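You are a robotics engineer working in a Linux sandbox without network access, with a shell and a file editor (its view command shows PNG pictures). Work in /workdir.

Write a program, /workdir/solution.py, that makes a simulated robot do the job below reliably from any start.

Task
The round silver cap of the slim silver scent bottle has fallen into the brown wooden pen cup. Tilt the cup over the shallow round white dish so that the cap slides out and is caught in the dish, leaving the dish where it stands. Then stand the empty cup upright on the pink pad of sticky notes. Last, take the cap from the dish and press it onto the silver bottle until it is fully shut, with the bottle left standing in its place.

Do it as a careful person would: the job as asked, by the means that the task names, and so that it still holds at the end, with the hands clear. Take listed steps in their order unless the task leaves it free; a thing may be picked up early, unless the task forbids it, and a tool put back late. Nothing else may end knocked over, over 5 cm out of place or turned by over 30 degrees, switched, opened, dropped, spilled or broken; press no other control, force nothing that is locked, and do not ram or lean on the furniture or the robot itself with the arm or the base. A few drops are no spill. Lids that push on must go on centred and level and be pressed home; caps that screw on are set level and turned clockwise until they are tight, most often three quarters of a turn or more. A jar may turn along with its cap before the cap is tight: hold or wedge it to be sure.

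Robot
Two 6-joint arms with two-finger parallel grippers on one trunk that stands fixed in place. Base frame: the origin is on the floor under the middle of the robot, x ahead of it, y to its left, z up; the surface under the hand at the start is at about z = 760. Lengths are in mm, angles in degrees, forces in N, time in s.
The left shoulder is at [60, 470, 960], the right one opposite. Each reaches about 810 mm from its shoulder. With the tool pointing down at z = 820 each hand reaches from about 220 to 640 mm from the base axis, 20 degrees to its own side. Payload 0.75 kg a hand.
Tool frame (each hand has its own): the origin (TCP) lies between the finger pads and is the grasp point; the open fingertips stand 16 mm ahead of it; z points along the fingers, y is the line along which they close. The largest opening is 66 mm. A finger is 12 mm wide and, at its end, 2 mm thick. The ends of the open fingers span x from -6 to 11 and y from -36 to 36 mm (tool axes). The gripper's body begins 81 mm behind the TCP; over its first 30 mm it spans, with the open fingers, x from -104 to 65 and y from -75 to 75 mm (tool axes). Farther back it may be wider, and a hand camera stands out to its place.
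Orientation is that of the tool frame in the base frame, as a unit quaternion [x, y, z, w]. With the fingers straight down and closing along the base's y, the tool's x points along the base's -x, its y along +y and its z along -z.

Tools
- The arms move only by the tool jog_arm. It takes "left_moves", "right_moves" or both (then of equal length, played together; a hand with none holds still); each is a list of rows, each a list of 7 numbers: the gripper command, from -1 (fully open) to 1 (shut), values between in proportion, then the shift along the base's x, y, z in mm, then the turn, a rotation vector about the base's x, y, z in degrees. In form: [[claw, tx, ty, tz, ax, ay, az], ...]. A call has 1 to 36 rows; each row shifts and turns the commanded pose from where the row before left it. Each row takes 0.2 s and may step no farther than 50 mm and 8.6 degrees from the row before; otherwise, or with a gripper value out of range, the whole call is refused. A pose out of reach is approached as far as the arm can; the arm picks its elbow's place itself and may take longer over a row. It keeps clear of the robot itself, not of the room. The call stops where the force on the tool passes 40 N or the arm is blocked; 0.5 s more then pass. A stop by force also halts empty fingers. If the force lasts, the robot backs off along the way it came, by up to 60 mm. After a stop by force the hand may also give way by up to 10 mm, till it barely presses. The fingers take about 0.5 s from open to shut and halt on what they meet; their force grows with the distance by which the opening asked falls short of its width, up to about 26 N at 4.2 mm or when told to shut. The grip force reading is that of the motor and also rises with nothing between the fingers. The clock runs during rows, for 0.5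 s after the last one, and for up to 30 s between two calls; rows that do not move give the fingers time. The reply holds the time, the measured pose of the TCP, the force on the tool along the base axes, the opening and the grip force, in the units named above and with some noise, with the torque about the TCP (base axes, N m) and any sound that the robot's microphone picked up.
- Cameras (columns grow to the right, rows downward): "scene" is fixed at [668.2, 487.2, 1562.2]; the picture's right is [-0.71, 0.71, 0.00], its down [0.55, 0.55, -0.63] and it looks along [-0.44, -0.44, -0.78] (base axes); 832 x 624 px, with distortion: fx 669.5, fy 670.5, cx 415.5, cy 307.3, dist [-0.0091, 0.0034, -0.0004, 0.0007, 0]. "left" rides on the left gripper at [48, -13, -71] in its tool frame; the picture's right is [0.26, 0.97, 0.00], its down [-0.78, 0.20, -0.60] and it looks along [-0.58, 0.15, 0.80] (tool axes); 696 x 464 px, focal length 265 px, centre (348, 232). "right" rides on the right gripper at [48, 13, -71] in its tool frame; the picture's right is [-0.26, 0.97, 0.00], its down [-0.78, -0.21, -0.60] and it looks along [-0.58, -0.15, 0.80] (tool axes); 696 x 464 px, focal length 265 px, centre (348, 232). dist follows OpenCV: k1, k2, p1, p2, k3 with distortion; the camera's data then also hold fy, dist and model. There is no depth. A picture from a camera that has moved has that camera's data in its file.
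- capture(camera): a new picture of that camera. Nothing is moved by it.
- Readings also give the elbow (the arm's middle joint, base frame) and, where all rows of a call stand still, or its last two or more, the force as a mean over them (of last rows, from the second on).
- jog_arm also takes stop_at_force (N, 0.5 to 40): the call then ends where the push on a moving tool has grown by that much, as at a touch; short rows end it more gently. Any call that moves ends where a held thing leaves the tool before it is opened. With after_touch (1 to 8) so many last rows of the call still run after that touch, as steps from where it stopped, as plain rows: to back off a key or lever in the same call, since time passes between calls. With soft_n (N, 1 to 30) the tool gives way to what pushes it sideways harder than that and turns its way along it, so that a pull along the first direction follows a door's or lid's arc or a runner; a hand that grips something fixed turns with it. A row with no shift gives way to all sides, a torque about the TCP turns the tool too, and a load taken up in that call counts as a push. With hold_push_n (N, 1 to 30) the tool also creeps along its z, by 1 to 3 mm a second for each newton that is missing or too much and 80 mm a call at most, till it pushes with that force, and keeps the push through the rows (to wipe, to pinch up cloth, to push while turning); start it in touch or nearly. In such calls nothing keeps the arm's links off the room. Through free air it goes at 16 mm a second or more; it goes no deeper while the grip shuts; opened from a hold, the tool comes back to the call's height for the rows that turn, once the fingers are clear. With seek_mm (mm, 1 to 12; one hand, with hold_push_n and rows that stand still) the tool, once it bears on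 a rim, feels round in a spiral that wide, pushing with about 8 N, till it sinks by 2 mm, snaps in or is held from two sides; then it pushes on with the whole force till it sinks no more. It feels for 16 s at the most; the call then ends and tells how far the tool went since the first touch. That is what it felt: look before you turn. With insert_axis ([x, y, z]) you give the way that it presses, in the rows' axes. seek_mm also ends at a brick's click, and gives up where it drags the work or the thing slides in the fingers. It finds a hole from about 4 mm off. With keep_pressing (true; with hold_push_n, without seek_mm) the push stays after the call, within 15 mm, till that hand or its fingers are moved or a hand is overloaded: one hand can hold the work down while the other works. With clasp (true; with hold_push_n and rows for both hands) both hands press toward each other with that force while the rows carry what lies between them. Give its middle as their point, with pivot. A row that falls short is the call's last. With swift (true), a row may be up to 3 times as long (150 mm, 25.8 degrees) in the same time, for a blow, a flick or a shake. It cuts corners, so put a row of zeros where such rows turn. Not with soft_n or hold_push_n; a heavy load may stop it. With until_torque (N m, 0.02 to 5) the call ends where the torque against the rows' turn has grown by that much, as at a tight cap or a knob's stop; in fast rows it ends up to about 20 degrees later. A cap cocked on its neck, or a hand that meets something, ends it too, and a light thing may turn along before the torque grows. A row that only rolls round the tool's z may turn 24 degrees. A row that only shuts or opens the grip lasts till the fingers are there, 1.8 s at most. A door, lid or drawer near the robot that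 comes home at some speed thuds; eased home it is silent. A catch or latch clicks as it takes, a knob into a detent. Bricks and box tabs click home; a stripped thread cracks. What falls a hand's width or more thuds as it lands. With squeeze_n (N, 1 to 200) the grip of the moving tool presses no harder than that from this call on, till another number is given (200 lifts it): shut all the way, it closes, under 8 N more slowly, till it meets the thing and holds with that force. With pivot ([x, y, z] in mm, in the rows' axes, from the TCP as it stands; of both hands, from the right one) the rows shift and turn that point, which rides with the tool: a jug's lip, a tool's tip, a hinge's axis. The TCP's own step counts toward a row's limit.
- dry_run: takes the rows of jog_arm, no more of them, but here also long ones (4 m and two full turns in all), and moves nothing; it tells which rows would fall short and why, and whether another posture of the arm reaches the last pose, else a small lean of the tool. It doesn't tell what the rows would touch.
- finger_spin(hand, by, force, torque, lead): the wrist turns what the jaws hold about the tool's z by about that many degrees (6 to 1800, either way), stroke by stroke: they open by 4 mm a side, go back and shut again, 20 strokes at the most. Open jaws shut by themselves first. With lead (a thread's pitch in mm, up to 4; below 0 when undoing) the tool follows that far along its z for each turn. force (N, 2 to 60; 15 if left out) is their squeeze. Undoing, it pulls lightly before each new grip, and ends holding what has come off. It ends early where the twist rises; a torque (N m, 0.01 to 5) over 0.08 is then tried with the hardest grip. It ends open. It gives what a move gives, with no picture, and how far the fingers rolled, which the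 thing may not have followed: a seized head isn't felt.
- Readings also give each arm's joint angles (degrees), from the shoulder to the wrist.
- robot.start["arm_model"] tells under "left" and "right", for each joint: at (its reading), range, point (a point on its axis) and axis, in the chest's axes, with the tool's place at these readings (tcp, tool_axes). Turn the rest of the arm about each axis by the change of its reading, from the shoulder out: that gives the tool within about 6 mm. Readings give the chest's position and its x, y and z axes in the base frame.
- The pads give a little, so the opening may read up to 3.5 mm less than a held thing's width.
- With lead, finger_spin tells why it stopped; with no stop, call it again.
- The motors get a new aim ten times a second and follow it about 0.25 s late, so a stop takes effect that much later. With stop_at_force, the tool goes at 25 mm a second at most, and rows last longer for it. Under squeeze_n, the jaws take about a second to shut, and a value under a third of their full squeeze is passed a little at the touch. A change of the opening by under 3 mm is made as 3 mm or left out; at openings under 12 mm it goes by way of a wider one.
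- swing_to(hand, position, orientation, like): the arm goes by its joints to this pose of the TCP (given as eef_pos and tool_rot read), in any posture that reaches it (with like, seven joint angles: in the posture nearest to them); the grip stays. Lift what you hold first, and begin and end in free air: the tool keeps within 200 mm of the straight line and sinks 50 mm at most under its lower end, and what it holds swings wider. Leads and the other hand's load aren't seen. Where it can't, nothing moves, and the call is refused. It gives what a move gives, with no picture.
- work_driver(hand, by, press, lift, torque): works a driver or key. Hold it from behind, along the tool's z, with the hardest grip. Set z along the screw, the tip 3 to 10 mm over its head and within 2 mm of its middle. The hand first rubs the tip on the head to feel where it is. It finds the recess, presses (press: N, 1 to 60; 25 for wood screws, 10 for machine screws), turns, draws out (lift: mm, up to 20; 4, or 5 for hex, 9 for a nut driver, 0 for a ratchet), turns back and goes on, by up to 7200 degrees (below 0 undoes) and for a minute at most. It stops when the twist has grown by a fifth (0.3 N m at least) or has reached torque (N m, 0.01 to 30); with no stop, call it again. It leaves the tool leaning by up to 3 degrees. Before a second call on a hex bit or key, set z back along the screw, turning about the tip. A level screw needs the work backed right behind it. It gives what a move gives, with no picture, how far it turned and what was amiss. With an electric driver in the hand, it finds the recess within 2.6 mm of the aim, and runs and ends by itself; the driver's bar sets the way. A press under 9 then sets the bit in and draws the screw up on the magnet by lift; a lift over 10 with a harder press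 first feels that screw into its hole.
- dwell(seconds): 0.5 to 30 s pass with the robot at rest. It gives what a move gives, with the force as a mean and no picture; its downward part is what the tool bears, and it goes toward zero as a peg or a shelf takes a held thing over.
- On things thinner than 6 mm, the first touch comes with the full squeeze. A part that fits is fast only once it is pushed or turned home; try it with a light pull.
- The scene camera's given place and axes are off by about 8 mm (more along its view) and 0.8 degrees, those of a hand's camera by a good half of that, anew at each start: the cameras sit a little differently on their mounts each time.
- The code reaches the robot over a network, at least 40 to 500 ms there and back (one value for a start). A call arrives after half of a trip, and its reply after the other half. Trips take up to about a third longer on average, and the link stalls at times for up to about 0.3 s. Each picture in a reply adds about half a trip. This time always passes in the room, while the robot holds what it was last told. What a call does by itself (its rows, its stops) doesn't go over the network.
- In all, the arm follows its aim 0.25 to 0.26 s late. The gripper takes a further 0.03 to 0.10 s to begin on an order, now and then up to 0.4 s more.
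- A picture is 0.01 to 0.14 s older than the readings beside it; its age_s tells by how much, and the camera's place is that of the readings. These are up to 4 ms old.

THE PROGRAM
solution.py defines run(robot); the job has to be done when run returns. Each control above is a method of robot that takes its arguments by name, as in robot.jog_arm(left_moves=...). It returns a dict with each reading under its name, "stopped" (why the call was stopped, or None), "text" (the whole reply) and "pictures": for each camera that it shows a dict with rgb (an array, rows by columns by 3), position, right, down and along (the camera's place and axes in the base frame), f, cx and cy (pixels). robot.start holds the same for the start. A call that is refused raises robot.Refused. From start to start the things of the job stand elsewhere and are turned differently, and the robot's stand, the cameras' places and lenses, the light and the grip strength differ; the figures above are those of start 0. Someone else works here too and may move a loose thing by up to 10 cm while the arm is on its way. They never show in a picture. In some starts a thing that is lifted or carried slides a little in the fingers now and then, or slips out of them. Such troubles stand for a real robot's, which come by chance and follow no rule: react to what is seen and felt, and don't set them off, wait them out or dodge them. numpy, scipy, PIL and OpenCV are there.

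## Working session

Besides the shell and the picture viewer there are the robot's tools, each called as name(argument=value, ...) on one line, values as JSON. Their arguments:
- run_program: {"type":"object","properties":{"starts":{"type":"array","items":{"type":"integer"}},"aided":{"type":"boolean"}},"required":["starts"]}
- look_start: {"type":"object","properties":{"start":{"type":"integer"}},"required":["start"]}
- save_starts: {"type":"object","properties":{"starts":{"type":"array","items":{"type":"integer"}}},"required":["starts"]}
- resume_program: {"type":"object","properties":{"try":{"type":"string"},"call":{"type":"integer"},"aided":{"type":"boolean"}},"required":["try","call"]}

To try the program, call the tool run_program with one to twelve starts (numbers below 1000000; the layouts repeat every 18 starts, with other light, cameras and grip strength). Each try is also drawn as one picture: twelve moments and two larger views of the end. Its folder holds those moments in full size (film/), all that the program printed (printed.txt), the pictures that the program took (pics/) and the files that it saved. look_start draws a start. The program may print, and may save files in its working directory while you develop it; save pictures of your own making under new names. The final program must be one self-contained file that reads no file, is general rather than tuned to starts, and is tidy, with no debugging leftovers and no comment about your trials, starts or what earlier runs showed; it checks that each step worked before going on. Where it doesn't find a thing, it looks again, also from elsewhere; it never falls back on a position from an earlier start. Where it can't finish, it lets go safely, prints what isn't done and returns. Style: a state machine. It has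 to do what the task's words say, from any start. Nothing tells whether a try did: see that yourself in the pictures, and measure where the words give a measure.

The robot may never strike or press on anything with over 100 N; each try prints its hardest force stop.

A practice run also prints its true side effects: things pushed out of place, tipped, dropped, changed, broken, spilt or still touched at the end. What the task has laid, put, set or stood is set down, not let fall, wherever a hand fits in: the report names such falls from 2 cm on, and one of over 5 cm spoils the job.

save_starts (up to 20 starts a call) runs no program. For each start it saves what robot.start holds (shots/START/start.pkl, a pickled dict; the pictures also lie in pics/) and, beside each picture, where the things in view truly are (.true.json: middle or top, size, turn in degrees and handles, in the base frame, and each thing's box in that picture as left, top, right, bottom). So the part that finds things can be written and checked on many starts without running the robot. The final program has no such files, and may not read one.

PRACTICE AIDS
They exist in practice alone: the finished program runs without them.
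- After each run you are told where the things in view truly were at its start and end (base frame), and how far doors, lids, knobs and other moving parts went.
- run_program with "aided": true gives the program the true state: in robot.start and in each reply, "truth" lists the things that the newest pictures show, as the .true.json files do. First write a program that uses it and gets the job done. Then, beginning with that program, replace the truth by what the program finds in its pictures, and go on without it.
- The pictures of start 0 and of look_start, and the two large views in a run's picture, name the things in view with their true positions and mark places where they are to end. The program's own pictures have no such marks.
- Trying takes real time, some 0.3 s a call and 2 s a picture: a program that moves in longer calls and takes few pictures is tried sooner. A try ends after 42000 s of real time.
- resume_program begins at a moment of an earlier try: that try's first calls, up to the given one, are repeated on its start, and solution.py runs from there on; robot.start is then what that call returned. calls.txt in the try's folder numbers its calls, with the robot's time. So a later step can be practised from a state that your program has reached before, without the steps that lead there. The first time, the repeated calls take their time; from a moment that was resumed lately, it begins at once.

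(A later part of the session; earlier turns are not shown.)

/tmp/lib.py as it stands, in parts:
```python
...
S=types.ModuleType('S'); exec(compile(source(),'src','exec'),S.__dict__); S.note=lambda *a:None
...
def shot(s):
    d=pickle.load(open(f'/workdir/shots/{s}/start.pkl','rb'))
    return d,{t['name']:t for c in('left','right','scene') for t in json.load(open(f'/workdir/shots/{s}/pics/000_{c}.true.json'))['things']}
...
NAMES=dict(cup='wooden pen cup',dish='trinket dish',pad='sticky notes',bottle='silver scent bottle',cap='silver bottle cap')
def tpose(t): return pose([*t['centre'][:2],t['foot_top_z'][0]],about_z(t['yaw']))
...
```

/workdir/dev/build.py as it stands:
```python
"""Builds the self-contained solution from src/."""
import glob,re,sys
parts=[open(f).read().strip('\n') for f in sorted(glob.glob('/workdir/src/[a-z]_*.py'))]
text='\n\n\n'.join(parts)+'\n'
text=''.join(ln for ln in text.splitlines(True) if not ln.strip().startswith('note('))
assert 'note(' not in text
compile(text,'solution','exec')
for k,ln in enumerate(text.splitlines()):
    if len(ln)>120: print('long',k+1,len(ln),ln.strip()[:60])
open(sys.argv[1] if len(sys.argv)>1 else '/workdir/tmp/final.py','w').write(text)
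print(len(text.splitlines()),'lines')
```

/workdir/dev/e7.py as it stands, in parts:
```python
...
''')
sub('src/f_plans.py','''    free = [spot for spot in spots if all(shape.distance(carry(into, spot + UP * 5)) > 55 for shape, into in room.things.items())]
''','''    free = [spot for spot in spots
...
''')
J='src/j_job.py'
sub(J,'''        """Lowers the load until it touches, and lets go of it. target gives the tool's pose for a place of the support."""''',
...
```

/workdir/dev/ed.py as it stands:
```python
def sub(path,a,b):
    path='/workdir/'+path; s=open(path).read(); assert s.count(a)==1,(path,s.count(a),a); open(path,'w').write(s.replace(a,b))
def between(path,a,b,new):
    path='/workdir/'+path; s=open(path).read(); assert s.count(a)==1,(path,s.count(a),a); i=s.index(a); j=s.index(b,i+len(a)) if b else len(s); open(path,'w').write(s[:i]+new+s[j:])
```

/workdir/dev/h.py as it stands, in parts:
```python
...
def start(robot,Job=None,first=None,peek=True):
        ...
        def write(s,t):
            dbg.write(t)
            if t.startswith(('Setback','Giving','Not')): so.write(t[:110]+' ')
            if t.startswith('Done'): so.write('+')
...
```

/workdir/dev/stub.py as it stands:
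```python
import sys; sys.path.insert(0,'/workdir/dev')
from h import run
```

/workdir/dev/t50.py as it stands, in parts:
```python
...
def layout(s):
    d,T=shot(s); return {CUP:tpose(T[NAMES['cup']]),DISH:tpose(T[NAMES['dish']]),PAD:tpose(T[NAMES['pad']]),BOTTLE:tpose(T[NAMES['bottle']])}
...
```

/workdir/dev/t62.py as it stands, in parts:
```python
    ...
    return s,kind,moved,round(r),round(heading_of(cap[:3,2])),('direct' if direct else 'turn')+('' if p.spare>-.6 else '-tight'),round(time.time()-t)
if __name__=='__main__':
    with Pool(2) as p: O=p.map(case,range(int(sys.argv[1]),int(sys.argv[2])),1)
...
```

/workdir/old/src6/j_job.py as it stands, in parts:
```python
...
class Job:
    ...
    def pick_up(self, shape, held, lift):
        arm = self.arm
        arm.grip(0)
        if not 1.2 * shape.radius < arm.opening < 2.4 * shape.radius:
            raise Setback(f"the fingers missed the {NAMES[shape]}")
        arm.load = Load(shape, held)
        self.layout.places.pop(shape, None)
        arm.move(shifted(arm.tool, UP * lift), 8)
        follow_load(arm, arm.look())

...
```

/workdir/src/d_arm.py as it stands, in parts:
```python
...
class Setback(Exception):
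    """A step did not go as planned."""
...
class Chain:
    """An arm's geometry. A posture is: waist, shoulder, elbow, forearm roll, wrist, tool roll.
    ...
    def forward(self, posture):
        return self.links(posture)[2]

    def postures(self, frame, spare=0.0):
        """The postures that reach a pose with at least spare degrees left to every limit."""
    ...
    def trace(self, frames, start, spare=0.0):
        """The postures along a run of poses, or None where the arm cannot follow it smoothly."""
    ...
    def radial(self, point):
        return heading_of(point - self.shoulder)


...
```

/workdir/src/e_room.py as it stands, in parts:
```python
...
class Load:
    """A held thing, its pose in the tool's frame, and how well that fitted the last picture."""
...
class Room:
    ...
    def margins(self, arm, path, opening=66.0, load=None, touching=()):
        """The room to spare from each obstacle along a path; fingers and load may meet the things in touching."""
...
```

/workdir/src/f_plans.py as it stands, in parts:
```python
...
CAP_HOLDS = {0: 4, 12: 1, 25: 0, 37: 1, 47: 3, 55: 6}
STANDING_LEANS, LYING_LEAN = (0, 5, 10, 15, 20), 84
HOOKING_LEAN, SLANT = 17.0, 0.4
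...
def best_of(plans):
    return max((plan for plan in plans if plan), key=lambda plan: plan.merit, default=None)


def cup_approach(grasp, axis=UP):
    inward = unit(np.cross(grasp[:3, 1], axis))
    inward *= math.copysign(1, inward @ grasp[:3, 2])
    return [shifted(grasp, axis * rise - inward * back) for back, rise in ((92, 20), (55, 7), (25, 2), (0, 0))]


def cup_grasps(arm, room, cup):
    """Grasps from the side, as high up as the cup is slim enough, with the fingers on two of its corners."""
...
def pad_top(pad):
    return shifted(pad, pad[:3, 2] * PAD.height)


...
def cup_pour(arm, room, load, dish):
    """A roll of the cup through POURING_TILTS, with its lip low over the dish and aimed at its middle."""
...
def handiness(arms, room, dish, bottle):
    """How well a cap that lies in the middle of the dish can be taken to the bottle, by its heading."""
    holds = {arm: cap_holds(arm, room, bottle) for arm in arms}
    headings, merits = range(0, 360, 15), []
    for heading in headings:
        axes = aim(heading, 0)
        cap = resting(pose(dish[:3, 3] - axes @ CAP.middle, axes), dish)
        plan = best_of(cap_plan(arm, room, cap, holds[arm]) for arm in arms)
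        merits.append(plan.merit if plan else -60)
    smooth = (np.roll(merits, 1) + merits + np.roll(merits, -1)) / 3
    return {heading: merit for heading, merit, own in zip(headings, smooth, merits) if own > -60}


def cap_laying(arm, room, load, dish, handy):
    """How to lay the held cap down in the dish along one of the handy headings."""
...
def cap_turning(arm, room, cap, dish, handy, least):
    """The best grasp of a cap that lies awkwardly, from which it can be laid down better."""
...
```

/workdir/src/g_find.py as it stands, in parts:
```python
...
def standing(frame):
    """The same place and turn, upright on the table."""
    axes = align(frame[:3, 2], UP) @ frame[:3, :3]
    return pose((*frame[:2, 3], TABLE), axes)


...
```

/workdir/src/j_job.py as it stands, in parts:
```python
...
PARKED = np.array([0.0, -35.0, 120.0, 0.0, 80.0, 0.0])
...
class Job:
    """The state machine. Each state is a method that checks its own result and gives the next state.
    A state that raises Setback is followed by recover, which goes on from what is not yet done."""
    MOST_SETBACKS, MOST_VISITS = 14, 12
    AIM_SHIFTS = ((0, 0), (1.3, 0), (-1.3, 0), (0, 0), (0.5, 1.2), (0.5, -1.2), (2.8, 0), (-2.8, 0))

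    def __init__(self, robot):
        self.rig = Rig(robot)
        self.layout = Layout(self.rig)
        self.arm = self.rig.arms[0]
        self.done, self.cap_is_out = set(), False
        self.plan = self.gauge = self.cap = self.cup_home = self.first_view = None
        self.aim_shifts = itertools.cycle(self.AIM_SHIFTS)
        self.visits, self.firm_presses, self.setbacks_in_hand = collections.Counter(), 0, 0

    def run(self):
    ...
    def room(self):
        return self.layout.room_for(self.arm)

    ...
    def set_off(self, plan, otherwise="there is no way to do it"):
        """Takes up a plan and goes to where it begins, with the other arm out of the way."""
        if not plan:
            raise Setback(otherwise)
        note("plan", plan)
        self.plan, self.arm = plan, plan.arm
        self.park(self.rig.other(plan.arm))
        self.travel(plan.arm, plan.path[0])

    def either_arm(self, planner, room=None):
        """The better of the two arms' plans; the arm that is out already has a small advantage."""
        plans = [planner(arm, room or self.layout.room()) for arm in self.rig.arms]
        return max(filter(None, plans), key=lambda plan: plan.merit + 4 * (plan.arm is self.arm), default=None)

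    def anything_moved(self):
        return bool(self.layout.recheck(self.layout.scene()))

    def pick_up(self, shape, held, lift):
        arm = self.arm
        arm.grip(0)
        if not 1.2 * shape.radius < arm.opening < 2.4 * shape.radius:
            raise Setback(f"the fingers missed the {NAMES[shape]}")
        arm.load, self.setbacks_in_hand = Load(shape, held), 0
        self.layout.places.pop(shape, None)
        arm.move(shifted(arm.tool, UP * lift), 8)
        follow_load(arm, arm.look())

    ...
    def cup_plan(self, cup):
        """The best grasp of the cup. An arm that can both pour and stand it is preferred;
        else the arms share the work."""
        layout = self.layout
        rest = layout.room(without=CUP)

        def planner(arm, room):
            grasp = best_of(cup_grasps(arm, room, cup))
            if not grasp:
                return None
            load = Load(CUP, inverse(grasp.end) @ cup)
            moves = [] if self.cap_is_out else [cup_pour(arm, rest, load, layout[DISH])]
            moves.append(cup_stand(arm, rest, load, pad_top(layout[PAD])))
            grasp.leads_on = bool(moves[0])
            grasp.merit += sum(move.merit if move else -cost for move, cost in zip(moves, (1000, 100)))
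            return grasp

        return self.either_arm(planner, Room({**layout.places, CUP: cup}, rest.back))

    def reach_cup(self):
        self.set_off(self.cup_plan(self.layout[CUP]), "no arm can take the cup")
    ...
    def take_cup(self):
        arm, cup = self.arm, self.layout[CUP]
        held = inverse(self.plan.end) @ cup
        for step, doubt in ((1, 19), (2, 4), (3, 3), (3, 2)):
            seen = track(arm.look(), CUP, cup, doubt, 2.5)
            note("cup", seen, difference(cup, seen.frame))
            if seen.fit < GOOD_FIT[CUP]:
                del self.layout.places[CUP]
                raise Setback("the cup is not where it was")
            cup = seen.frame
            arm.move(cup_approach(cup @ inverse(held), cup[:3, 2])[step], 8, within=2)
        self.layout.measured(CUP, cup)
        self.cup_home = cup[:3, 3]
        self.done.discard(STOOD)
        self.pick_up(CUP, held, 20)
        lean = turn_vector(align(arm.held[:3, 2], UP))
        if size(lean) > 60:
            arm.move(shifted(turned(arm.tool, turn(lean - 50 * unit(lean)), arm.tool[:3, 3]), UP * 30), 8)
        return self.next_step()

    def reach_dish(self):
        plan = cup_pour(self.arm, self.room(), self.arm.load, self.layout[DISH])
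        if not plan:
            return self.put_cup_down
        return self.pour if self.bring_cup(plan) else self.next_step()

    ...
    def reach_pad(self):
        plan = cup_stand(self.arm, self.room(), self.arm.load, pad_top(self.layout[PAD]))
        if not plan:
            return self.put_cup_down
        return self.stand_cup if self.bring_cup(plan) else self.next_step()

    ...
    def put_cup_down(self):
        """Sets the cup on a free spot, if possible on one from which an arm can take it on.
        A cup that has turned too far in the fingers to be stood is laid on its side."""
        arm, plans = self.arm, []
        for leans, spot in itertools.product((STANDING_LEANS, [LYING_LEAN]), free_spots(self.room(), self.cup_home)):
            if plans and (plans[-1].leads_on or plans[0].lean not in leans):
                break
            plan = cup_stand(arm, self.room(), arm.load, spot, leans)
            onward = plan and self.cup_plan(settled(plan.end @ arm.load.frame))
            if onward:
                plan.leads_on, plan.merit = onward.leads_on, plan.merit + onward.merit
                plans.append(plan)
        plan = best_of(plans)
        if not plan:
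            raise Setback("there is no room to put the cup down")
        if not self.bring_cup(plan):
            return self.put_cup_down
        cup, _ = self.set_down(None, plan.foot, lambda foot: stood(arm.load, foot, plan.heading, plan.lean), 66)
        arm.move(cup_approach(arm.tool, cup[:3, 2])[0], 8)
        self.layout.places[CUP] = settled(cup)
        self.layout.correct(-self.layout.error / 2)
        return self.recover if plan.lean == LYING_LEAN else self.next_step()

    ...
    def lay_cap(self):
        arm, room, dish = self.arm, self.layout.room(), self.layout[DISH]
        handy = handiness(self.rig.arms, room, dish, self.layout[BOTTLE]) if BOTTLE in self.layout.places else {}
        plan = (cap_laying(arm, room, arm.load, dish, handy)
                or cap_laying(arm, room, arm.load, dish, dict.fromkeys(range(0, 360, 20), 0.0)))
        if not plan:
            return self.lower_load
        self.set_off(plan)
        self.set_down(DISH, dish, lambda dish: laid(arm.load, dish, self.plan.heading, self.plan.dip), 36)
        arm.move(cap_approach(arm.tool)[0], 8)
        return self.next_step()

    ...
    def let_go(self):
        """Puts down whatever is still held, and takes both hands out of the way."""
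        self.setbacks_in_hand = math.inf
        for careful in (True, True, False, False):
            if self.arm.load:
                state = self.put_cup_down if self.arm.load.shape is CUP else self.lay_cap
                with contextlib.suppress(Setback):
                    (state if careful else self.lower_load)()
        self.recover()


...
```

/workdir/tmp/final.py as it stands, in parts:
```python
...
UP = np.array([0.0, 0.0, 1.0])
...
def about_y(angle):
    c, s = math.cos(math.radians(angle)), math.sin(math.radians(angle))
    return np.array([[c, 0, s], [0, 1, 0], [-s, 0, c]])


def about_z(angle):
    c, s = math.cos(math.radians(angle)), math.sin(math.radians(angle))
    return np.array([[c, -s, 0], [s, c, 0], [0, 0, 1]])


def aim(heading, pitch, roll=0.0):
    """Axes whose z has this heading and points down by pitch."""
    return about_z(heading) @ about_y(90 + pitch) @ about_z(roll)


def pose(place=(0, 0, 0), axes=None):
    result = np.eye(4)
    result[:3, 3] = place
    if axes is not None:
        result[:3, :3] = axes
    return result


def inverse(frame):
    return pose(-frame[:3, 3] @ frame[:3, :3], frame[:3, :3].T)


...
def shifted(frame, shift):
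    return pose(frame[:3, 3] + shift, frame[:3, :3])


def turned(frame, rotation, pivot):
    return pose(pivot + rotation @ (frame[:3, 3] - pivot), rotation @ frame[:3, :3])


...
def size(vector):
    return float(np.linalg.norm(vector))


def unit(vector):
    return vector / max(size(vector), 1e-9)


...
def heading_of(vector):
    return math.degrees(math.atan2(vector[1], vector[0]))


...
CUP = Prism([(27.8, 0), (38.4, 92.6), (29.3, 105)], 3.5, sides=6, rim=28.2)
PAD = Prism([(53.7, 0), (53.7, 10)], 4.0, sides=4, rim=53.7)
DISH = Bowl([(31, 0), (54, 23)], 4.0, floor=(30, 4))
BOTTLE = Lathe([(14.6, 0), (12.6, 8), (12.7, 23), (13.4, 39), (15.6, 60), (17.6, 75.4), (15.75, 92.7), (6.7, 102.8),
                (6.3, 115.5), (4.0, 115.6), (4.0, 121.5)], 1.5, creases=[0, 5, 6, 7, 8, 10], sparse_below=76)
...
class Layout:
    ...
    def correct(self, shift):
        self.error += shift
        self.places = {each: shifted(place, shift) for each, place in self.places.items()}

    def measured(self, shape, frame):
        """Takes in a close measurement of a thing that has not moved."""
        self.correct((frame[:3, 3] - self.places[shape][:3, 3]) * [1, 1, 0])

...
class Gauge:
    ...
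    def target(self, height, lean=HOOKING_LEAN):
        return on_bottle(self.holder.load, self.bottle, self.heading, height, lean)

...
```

```bash
cd /workdir/dev; cat > e8.py <<'E'
from ed import *
J='src/j_job.py'; F='src/f_plans.py'
sub(F,'''STANDING_LEANS, LYING_LEAN =''','''ANY_HEADING = dict.fromkeys(range(0, 360, 15), 0.0)
STANDING_LEANS, LYING_LEAN =''')
sub(F,'''    headings, merits = range(0, 360, 15), []
    for heading in headings:
''','''    merits = []
    for heading in ANY_HEADING:
''')
sub(F,'zip(headings, smooth, merits)','zip(ANY_HEADING, smooth, merits)')
sub(J,'''        if not plan:
            handy = handiness(self.rig.arms, self.layout.room(), dish, bottle)
            for least in (-0.5, -3.0, -6.0):
                plan = plan or self.either_arm(lambda arm, room: cap_turning(arm, room, cap, dish, handy, least))
''','''        if not plan:
            handy = handiness(self.rig.arms, self.layout.room(), dish, bottle)
            for ways, least in ((handy, -0.5), (handy, -3.0), (ANY_HEADING, -0.5), (handy, -6.0), (ANY_HEADING, -6.0)):
                plan = plan or self.either_arm(lambda arm, room: cap_turning(arm, room, cap, dish, ways, least))
''')
sub(J,'''        plan = (cap_laying(arm, room, arm.load, dish, handy)
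                or cap_laying(arm, room, arm.load, dish, dict.fromkeys(range(0, 360, 20), 0.0)))
''','''        plan = cap_laying(arm, room, arm.load, dish, handy) or cap_laying(arm, room, arm.load, dish, ANY_HEADING)
''')
s=open('/workdir/'+J).read()
s=s.replace('''        self.visits, self.firm_presses, self.setbacks_in_hand = collections.Counter(), 0, 0
''','''        self.visits, self.failures, self.firm_presses = collections.Counter(), collections.Counter(), 0
''').replace('''        arm.load, self.setbacks_in_hand = Load(shape, held), 0
''','''        arm.load = Load(shape, held)
        self.failures.clear()
''').replace('self.setbacks_in_hand = math.inf','self.cap_is_out = True').replace('self.setbacks_in_hand','self.failures[self.arm]')
open('/workdir/'+J,'w').write(s)
sub(J,'''        self.cap_is_out = True
        for careful''','''        self.failures[self.arm] += 5
        for careful''')
sub(J,'''    A state that raises Setback is followed by recover, which goes on from what is not yet done."""''',
'''    A state that raises Setback is followed by recover, which goes on from what is not yet done.
    failures counts each arm's setbacks since something was last picked up."""''')
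between(J,'    def either_arm(self','    def anything_moved','''    def either_arm(self, planner, room=None):
        """The better of the two arms' plans. The arm that is out already has a small advantage, unless it keeps failing."""
        def merit(plan):
            return plan.merit + 4 * (plan.arm is self.arm) - 25 * max(0, self.failures[plan.arm] - 1)

        plans = [planner(arm, room or self.layout.room()) for arm in self.rig.arms]
        return max(filter(None, plans), key=merit, default=None)

'''.replace("The arm that is out already has a small advantage, unless it keeps failing.","The arm that is out already is favoured, unless it keeps failing."))
between(J,'        def planner(arm, room):\n            grasp = best_of(cup_grasps','        return self.either_arm(planner, Room','''        def planner(arm, room):
            grasp = best_of(cup_grasps(arm, room, cup))
            if not grasp:
                return None
            load = Load(CUP, inverse(grasp.end) @ cup)
            steps = [(cup_pour, layout[DISH]), (cup_stand, pad_top(layout[PAD]))][self.cap_is_out:]
            moves = [step(arm, rest, load, place) for step, place in steps]
            grasp.leads_on = bool(moves[0])
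            for (step, place), move, cost in zip(steps, moves, (1000, 100)):
                farther = shifted(place, unit((place[:3, 3] - arm.shoulder) * [1, 1, 0]) * 25)
                grasp.merit += move.merit - 25 * (not step(arm, rest, load, farther)) if move else -cost
            return grasp

''')
sub(J,'''            cup = seen.frame
            arm.move(cup_approach(cup @ inverse(held), cup[:3, 2])[step], 8, within=2)
        self.layout.measured(CUP, cup)
''','''            cup = seen.frame
            self.layout.measured(CUP, cup)
            arm.move(cup_approach(cup @ inverse(held), cup[:3, 2])[step], 8, within=2)
''')
sub(J,'''                plan.leads_on, plan.merit = onward.leads_on, plan.merit + onward.merit
''','''                plan.leads_on, plan.taker, plan.merit = onward.leads_on, onward.arm, plan.merit + onward.merit
''')
sub(J,'''        self.layout.correct(-self.layout.error / 2)
''','''        self.failures.clear()
        if plan.taker is not arm:
            self.failures[arm] = 5
            self.layout.correct(-self.layout.error / 2)
''')
E
python3 e8.py; python3 build.py; cat > t64.py <<'E'
"""planner-level simulation of the cup phase with scene and arm errors"""
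from lib import *
from multiprocessing import Pool
class R: start=shot(0)[0]
TS=[shot(s)[1] for s in range(18)]
def case(k):
    rng=np.random.default_rng(k); s=k%18; T=TS[s]; job=S.Job(R); lay=job.layout; e=np.r_[rng.normal(0,14,2),0]
    P={sh:tpose(T[NAMES[S.NAMES[sh]]]) for sh in (CUP,DISH,PAD,BOTTLE)}; P[CUP]=P[CUP]@pose(axes=about_z(rng.uniform(0,60))); moved=''
    if k//18%2:
        sh=[CUP,DISH,PAD,BOTTLE][rng.integers(4)]
        while True:
            f=shifted(P[sh],about_z(rng.uniform(0,360))[:,0]*rng.uniform(50,100))
            if all(size(f[:2,3]-g[:2,3])>o.radius+sh.radius+15 for o,g in P.items() if o is not sh) and 330<f[0,3]<630: break
        P[sh]=f; moved=f'{S.NAMES[sh]}{f[:2,3].round()}'
    lay.places={sh:shifted(f,e) for sh,f in P.items()}; ea={a:np.r_[rng.normal(0,9,2),0] for a in job.rig.arms}; log=[]; t=time.time()
    def set_off(plan,why=''):
        if not plan: raise Setback(why)
        job.plan,job.arm=plan,plan.arm
    job.set_off=set_off; job.bring_cup=lambda plan:set_off(plan) or True
    def set_down(sup,place,target,op):
        f=target(place)@job.arm.load.frame; job.arm.load=None; f=f@pose(axes=about_z(rng.normal(0,6))); P[CUP]=standing(shifted(f,-ea[job.arm])); return f,place
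    job.set_down=set_down
    for a in job.rig.arms: a.move=lambda *x,**y:None
    try:
      for _ in range(7):
        job.set_off(job.cup_plan(lay[CUP]),'nograsp'); arm=job.arm; log.append(arm.name[0]); held=inverse(job.plan.end)@lay[CUP]
        cup=shifted(P[CUP],ea[arm]); lay.measured(CUP,cup); fr=cup_approach(cup@inverse(held))
        if arm.trace(fr[1:]+[shifted(fr[-1],UP*20)],job.plan.path[0],-4) is None: log.append('reach!'); job.failures[arm]+=1; continue
        job.cup_home=cup[:3,3]; job.failures.clear(); del lay.places[CUP]
        arm.load=Load(CUP,turned(shifted(held,rng.normal(0,[2,0,2])),about_y(rng.normal(0,3)),np.array([3,0,6.])))
        if not job.cap_is_out and job.reach_dish()==job.pour: job.cap_is_out=True; log.append('pour')
        if job.cap_is_out and job.reach_pad()==job.stand_cup: log.append('stand'); break
        job.put_cup_down(); log.append(f'down{P[CUP][:2,3].round()}')
    except Setback as x: log.append('!!'+str(x))
    return s,moved,e[:2].round(),log,round(time.time()-t)
if __name__=='__main__':
    with Pool(2) as p: O=p.map(case,range(int(sys.argv[1]),int(sys.argv[2])),1)
    print(len(O),max(o[4] for o in O))
    for o in O:
        if len(o[3])!=3: print(*o)
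E
time python3 t64.py 0 252
```

```text
2130 lines
252 19
5  [-11. -19.] ['r', 'pour', 'down[479.  24.]', 'l', 'stand'] 2
9  [-11.   3.] ['l', 'down[355. 146.]', 'l', 'pour', 'stand'] 3
11  [ 0. 19.] ['l', 'down[415.  67.]', 'r', 'pour', 'stand'] 3
3 dish[399. -81.] [ 5. 21.] ['l', 'down[423. 146.]', 'l', 'down[423. 146.]', 'l', 'down[423. 146.]', 'l', 'down[423. 146.]', 'l', 'down[423. 146.]', 'l', 'down[423. 146.]', 'l', 'down[423. 146.]'] 13
4 dish[ 439. -158.] [-20. -17.] ['r', 'pour', 'down[456.  66.]', 'l', 'stand'] 2
9 pad[505. 297.] [18. 11.] ['l', 'down[355. 146.]', 'l', 'pour', 'stand'] 4
11 pad[579.  48.] [-5.  1.] ['r', 'pour', 'down[415.  67.]', 'l', 'stand'] 2
4  [-16. -15.] ['l', 'down[456.  66.]', 'l', 'down[456.  66.]', 'l', 'down[456.  66.]', 'l', 'down[456.  66.]', 'l', 'down[456.  66.]', 'l', 'pour', 'stand'] 14
5  [-17.   4.] ['l', 'down[479.  24.]', 'l', 'down[479.  24.]', 'r', 'pour', 'down[479.  24.]', 'l', 'stand'] 6
9  [-6. -9.] ['l', 'down[355. 146.]', 'l', 'down[355. 146.]', 'l', 'down[355. 146.]', 'l', 'down[355. 146.]', 'l', 'down[355. 146.]', 'l', 'down[355. 146.]', 'l', 'down[355. 146.]'] 19
4 pad[342. 232.] [-8.  1.] ['l', 'down[456.  66.]', 'l', 'down[456.  66.]', 'l', 'down[456.  66.]', 'l', 'pour', 'stand'] 9
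9 pad[442. 390.] [10. 33.] ['l', 'down[355. 146.]', 'l', 'down[355. 146.]', 'l', 'down[355. 146.]', 'l', 'pour', 'stand'] 9
11 bottle[ 503. -250.] [-16.   3.] ['r', 'down[415.  67.]', 'r', 'pour', 'stand'] 3
4  [-8. 25.] ['l', 'down[456.  66.]', 'l', 'down[456.  66.]', 'l', 'pour', 'stand'] 7
5  [ 6. -8.] ['r', 'pour', 'down[479.  24.]', 'l', 'stand'] 2
9 bottle[ 417. -189.] [ 1. -7.] ['l', 'down[355. 146.]', 'l', 'down[355. 146.]', 'l', 'down[355. 146.]', 'l', 'down[355. 146.]', 'l', 'down[355. 146.]', 'l', 'down[355. 146.]', 'l', 'pour', 'stand'] 17
4  [-19.  13.] ['l', 'down[456.  66.]', 'l', 'pour', 'stand'] 4
5  [22.  7.] ['l', 'down[479.  24.]', 'l', 'down[479.  24.]', 'l', 'down[479.  24.]', 'l', 'pour', 'stand'] 9
9  [-0. 13.] ['l', 'down[355. 146.]', 'l', 'pour', 'stand'] 4
11  [-12.  25.] ['l', 'down[415.  67.]', 'r', 'pour', 'stand'] 3
4 pad[436. 182.] [ 3. 13.] ['l', 'down[456.  66.]', 'l', 'down[456.  66.]', 'l', 'down[456.  66.]', 'l', 'down[456.  66.]', 'l', 'down[456.  66.]', 'l', 'down[456.  66.]', 'l', 'pour', 'stand'] 15
4  [  3. -11.] ['l', 'down[456.  66.]', 'l', 'down[456.  66.]', 'l', 'down[456.  66.]', 'l', 'down[456.  66.]', 'l', 'down[456.  66.]', 'l', 'down[456.  66.]', 'l', 'pour', 'stand'] 16
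5  [23. -1.] ['r', 'pour', 'down[479.  24.]', 'l', 'stand'] 2
9  [20.  6.] ['l', 'down[355. 146.]', 'l', 'down[355. 146.]', 'l', 'down[355. 146.]', 'l', 'pour', 'stand'] 10
4 dish[ 462. -114.] [-8. 13.] ['r', 'pour', 'down[456.  66.]', 'l', 'stand'] 2
5 bottle[ 534. -250.] [17. -5.] ['r', 'pour', 'down[479.  24.]', 'l', 'stand'] 2
16 dish[384. -35.] [-1. -9.] ['l', 'down[341. 176.]', 'l', 'down[341. 176.]', 'l', 'down[341. 176.]', 'l', 'down[341. 176.]', 'l', 'down[341. 176.]', 'l', 'down[341. 176.]', 'l', 'down[341. 176.]'] 13
4  [-6. 15.] ['l', 'down[456.  66.]', 'l', 'pour', 'stand'] 4
5  [20.  3.] ['r', 'pour', 'down[479.  24.]', 'l', 'stand'] 2
9  [9. 2.] ['l', 'down[355. 146.]', 'l', 'down[355. 146.]', 'l', 'down[355. 146.]', 'l', 'pour', 'stand'] 8
4 cup[371.  30.] [ 25. -10.] ['l', 'down[371.  30.]', 'l', 'down[371.  30.]', 'l', 'down[371.  30.]', 'l', 'down[371.  30.]', 'l', 'down[371.  30.]', 'l', 'down[371.  30.]', 'l', 'down[371.  30.]'] 18
9 bottle[ 504. -206.] [  7. -22.] ['l', 'down[355. 146.]', 'l', 'pour', 'stand'] 4
5  [10. -4.] ['r', 'pour', 'down[479.  24.]', 'l', 'stand'] 2
8  [-4. -1.] ['l', 'down[608. 241.]', 'l', 'pour', 'stand'] 3
9  [ 21. -17.] ['l', 'down[355. 146.]', 'l', 'down[355. 146.]', 'l', 'down[355. 146.]', 'l', 'down[355. 146.]', 'l', 'down[355. 146.]', 'l', 'pour', 'stand'] 12
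5 pad[427. 187.] [ -3. -32.] ['r', 'pour', 'down[479.  24.]', 'l', 'stand'] 2
9 pad[408. 398.] [-10.   0.] ['l', 'down[355. 146.]', 'l', 'pour', 'stand'] 4
real	4m26.832s
user	8m48.761s
sys	0m0.138s
```

```bash
cd /workdir/dev; cat > t65.py <<'E'
from lib import *
import collections
class R: start=shot(0)[0]
job=S.Job(R); lay=job.layout
def why(arm,room,frames,opening,load=None,touching=(),least=0.0):
    r=orig(arm,room,frames,opening,load,touching,least)
    if r: C['ok']+=1; return r
    bad=[k for k,f in enumerate(frames) if not arm.postures(f,6)]
    if bad or not arm.postures(frames[-1],8):
        k=bad[0] if bad else 9; P=arm.postures(frames[k],-50); p=max(P,key=arm.leeway) if P else None
        C[f'unreach' if p is None else f'lim{np.argmin(np.minimum(p-arm.LOW,arm.HIGH-p))}']+=1; return
    paths=[[s,*p] for s in arm.postures(frames[0],6) if (p:=arm.trace(frames[1:],s,6))]
    if not paths: C['trace']+=1; return
    if all(min(abs(q[4]) for q in p)<=10 for p in paths): C['wrist']+=1; return
    m=room.margins(arm,paths[0],opening,load,touching); k=min(m,key=m.get); C[S.NAMES.get(k,k)]+=1
orig=S.feasible; S.feasible=why
for s in (4,9,5,8):
    T=shot(s)[1]; lay.places={sh:tpose(T[NAMES[S.NAMES[sh]]]) for sh in (CUP,DISH,PAD,BOTTLE)}; room=lay.room(without=CUP); print(s,lay[DISH][:2,3],lay[BOTTLE][:2,3],room.back)
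    for arm in job.rig.arms[:1]:
        for pitch in (22,28,31,35,38,42,50):
            C=collections.Counter(); ax=aim(0,pitch); ld=Load(CUP,inverse(pose(UP*40-ax@[3,0,4],ax))); p=S.cup_pour(arm,room,ld,lay[DISH])
            print('  ',pitch,p and (round(p.merit),round(heading_of(p.start[:3,2])-arm.radial(lay[DISH][:3,3])),p.path[-1].round()),dict(C))
E
python3 t65.py
```

```text
4 [384. -84.] [ 524. -176.] 614.0
   22 (-38, -30, array([ 51.,  53.,  81., 128.,  53.,  24.])) {'unreach': 12, 'lim1': 17, 'ok': 13, 'trace': 4, 'lim5': 6, 'deck': 2}
   28 (-63, 30, array([  68.,   52.,   81., -132.,   57.,  -23.])) {'unreach': 12, 'lim1': 13, 'ok': 17, 'trace': 4, 'lim5': 6, 'deck': 2}
   31 (-73, -30, array([ 51.,  53.,  80., 134.,  60.,  21.])) {'unreach': 12, 'lim1': 18, 'ok': 12, 'lim2': 2, 'trace': 4, 'lim5': 6}
   35 (-79, 30, array([  68.,   54.,   79., -137.,   64.,  -19.])) {'unreach': 12, 'lim1': 18, 'ok': 14, 'lim2': 2, 'trace': 2, 'lim5': 6}
   38 (-86, 30, array([  68.,   55.,   79., -139.,   66.,  -18.])) {'unreach': 12, 'lim1': 18, 'ok': 13, 'lim2': 2, 'trace': 2, 'dish': 1, 'lim5': 6}
   42 (-97, 30, array([  68.,   56.,   77., -141.,   69.,  -17.])) {'unreach': 10, 'lim1': 18, 'lim2': 4, 'ok': 8, 'lim3': 6, 'dish': 2, 'lim5': 6}
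   50 None {'lim2': 8, 'unreach': 6, 'lim1': 32, 'lim3': 4, 'lim5': 4}
9 [361. -25.] [ 476. -137.] 614.0
   22 (-36, -30, array([ 49.,  45.,  99., 132.,  60.,  15.])) {'lim2': 6, 'ok': 29, 'lim1': 6, 'trace': 6, 'lim5': 6, 'deck': 1}
   28 (-61, -30, array([ 49.,  44.,  99., 135.,  65.,  15.])) {'lim2': 6, 'ok': 28, 'lim1': 6, 'dish': 2, 'trace': 6, 'lim5': 6}
   31 (-70, -30, array([ 49.,  45.,  99., 137.,  68.,  14.])) {'lim1': 8, 'ok': 28, 'lim2': 4, 'dish': 3, 'trace': 4, 'lim5': 6, 'deck': 1}
   35 (-77, -30, array([ 49.,  46.,  98., 139.,  72.,  12.])) {'lim1': 6, 'ok': 28, 'lim2': 4, 'bottle': 3, 'dish': 2, 'trace': 4, 'lim5': 6, 'deck': 1}
   38 (-84, -30, array([ 49.,  47.,  97., 140.,  75.,  12.])) {'lim1': 6, 'ok': 26, 'lim2': 4, 'bottle': 5, 'lim3': 6, 'lim5': 6, 'deck': 1}
   42 (-95, -30, array([ 49.,  48.,  96., 142.,  78.,  11.])) {'lim1': 6, 'ok': 16, 'lim2': 4, 'bottle': 5, 'lim3': 6, 'dish': 3, 'lim5': 6, 'deck': 8}
   50 (-115, -30, array([ 50.,  52.,  92., 146.,  86.,   8.])) {'lim1': 15, 'lim2': 2, 'ok': 8, 'trace': 4, 'bottle': 4, 'lim3': 6, 'lim5': 6, 'deck': 9}
5 [ 406. -117.] [ 514. -184.] 614.0
   22 (-39, -15, array([ 56.,  56.,  74., 150.,  40.,  12.])) {'unreach': 14, 'lim1': 26, 'lim2': 4, 'trace': 2, 'ok': 3, 'lim5': 4, 'dish': 1}
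   28 (-67, -15, array([ 56.,  55.,  74., 153.,  45.,  10.])) {'unreach': 16, 'lim1': 30, 'lim2': 2, 'ok': 3, 'lim5': 2, 'bottle': 1}
   31 (-78, -15, array([ 56.,  56.,  73., 155.,  48.,   9.])) {'unreach': 18, 'lim1': 32, 'ok': 3, 'bottle': 1}
   35 None {'unreach': 18, 'lim1': 34, 'lim2': 2}
   38 None {'unreach': 18, 'lim1': 34, 'lim2': 2}
   42 None {'unreach': 18, 'lim1': 34, 'lim2': 2}
   50 None {'unreach': 20, 'lim2': 12, 'lim1': 22}
8 [498.  70.] [436. -60.] 698.0
   22 (-36, 30, array([  52.,   46.,   95., -132.,   59.,  -17.])) {'unreach': 6, 'ok': 20, 'lim1': 8, 'dish': 3, 'bottle': 5, 'trace': 6, 'lim5': 6}
   28 (-61, 30, array([  52.,   45.,   95., -135.,   63.,  -16.])) {'unreach': 6, 'ok': 20, 'lim1': 8, 'dish': 2, 'bottle': 8, 'trace': 4, 'lim5': 6}
   31 (-71, 30, array([  52.,   46.,   95., -136.,   66.,  -15.])) {'lim2': 2, 'ok': 19, 'unreach': 4, 'lim1': 8, 'dish': 2, 'bottle': 9, 'trace': 4, 'lim5': 6}
   35 (-77, 30, array([  52.,   47.,   94., -138.,   70.,  -14.])) {'lim2': 2, 'lim1': 14, 'unreach': 4, 'bottle': 11, 'dish': 1, 'ok': 12, 'trace': 4, 'lim5': 6}
   38 (-84, 30, array([  52.,   48.,   93., -140.,   73.,  -13.])) {'lim2': 4, 'lim1': 14, 'unreach': 2, 'bottle': 11, 'ok': 11, 'lim3': 6, 'lim5': 6}
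   42 (-95, 30, array([  51.,   49.,   92., -142.,   76.,  -12.])) {'lim1': 16, 'lim2': 2, 'unreach': 2, 'bottle': 11, 'ok': 11, 'lim3': 6, 'lim5': 6}
   50 (-116, -15, array([  36.,   53.,   91.,  -19.,  -81., -154.])) {'lim1': 22, 'lim2': 4, 'bottle': 5, 'ok': 7, 'trace': 2, 'lim3': 6, 'lim5': 6, 'dish': 2}
```

```bash
cd /workdir/dev; cat > parked.py <<'E'
from lib import *
class R: start=dict(shot(0)[0])
for n in('left','right'):
    f=Chain(n).forward(PARKED); R.start[n+'_eef_pos']=f[:3,3].tolist(); R.start[n+'_tool_rot']=Rotation.from_matrix(f[:3,:3]).as_quat().tolist(); R.start[n+'_joint angles']=np.insert(PARKED,2,0).tolist()
E
sed -i 's/^class R: start=shot(0)\[0\]/from parked import R/' t64.py t62.py; time python3 t64.py 0 324
```

```text
324 6
5  [-11. -19.] ['r', 'pour', 'down[479.  24.]', 'l', 'stand'] 2
11  [ 0. 19.] ['l', 'down[415.  67.]', 'r', 'pour', 'stand'] 3
4 dish[ 439. -158.] [-20. -17.] ['r', 'pour', 'down[456.  66.]', 'l', 'stand'] 2
11 pad[579.  48.] [-5.  1.] ['r', 'pour', 'down[415.  67.]', 'l', 'stand'] 2
5  [-17.   4.] ['l', 'down[479.  24.]', 'l', 'down[479.  24.]', 'r', 'pour', 'down[479.  24.]', 'l', 'stand'] 6
11 bottle[ 503. -250.] [-16.   3.] ['r', 'down[415.  67.]', 'r', 'pour', 'stand'] 3
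5  [ 6. -8.] ['r', 'pour', 'down[479.  24.]', 'l', 'stand'] 2
11  [-12.  25.] ['l', 'down[415.  67.]', 'r', 'pour', 'stand'] 3
5  [23. -1.] ['r', 'pour', 'down[479.  24.]', 'l', 'stand'] 2
4 dish[ 462. -114.] [-8. 13.] ['r', 'pour', 'down[456.  66.]', 'l', 'stand'] 2
5 bottle[ 534. -250.] [17. -5.] ['r', 'pour', 'down[479.  24.]', 'l', 'stand'] 2
5  [20.  3.] ['r', 'pour', 'down[479.  24.]', 'l', 'stand'] 2
5  [10. -4.] ['r', 'pour', 'down[479.  24.]', 'l', 'stand'] 2
8  [-4. -1.] ['l', 'down[608. 241.]', 'l', 'pour', 'stand'] 3
5 pad[427. 187.] [ -3. -32.] ['r', 'pour', 'down[479.  24.]', 'l', 'stand'] 2
4  [  8. -15.] ['l', 'down[456.  66.]', 'l', 'pour', 'stand'] 4
5  [  5. -15.] ['r', 'pour', 'down[479.  24.]', 'l', 'stand'] 2
11  [-18.  28.] ['l', 'down[415.  67.]', 'r', 'pour', 'stand'] 4
5  [ -8. -14.] ['r', 'pour', 'down[479.  24.]', 'l', 'stand'] 2
11 pad[583.  64.] [-11.  -8.] ['r', 'pour', 'down[415.  67.]', 'l', 'stand'] 2
real	3m47.096s
user	7m30.047s
sys	0m0.150s
```

```bash
cd /workdir; cp dev/stub.py solution.py; cp -r src old/src7
```

```text
(no output)
```

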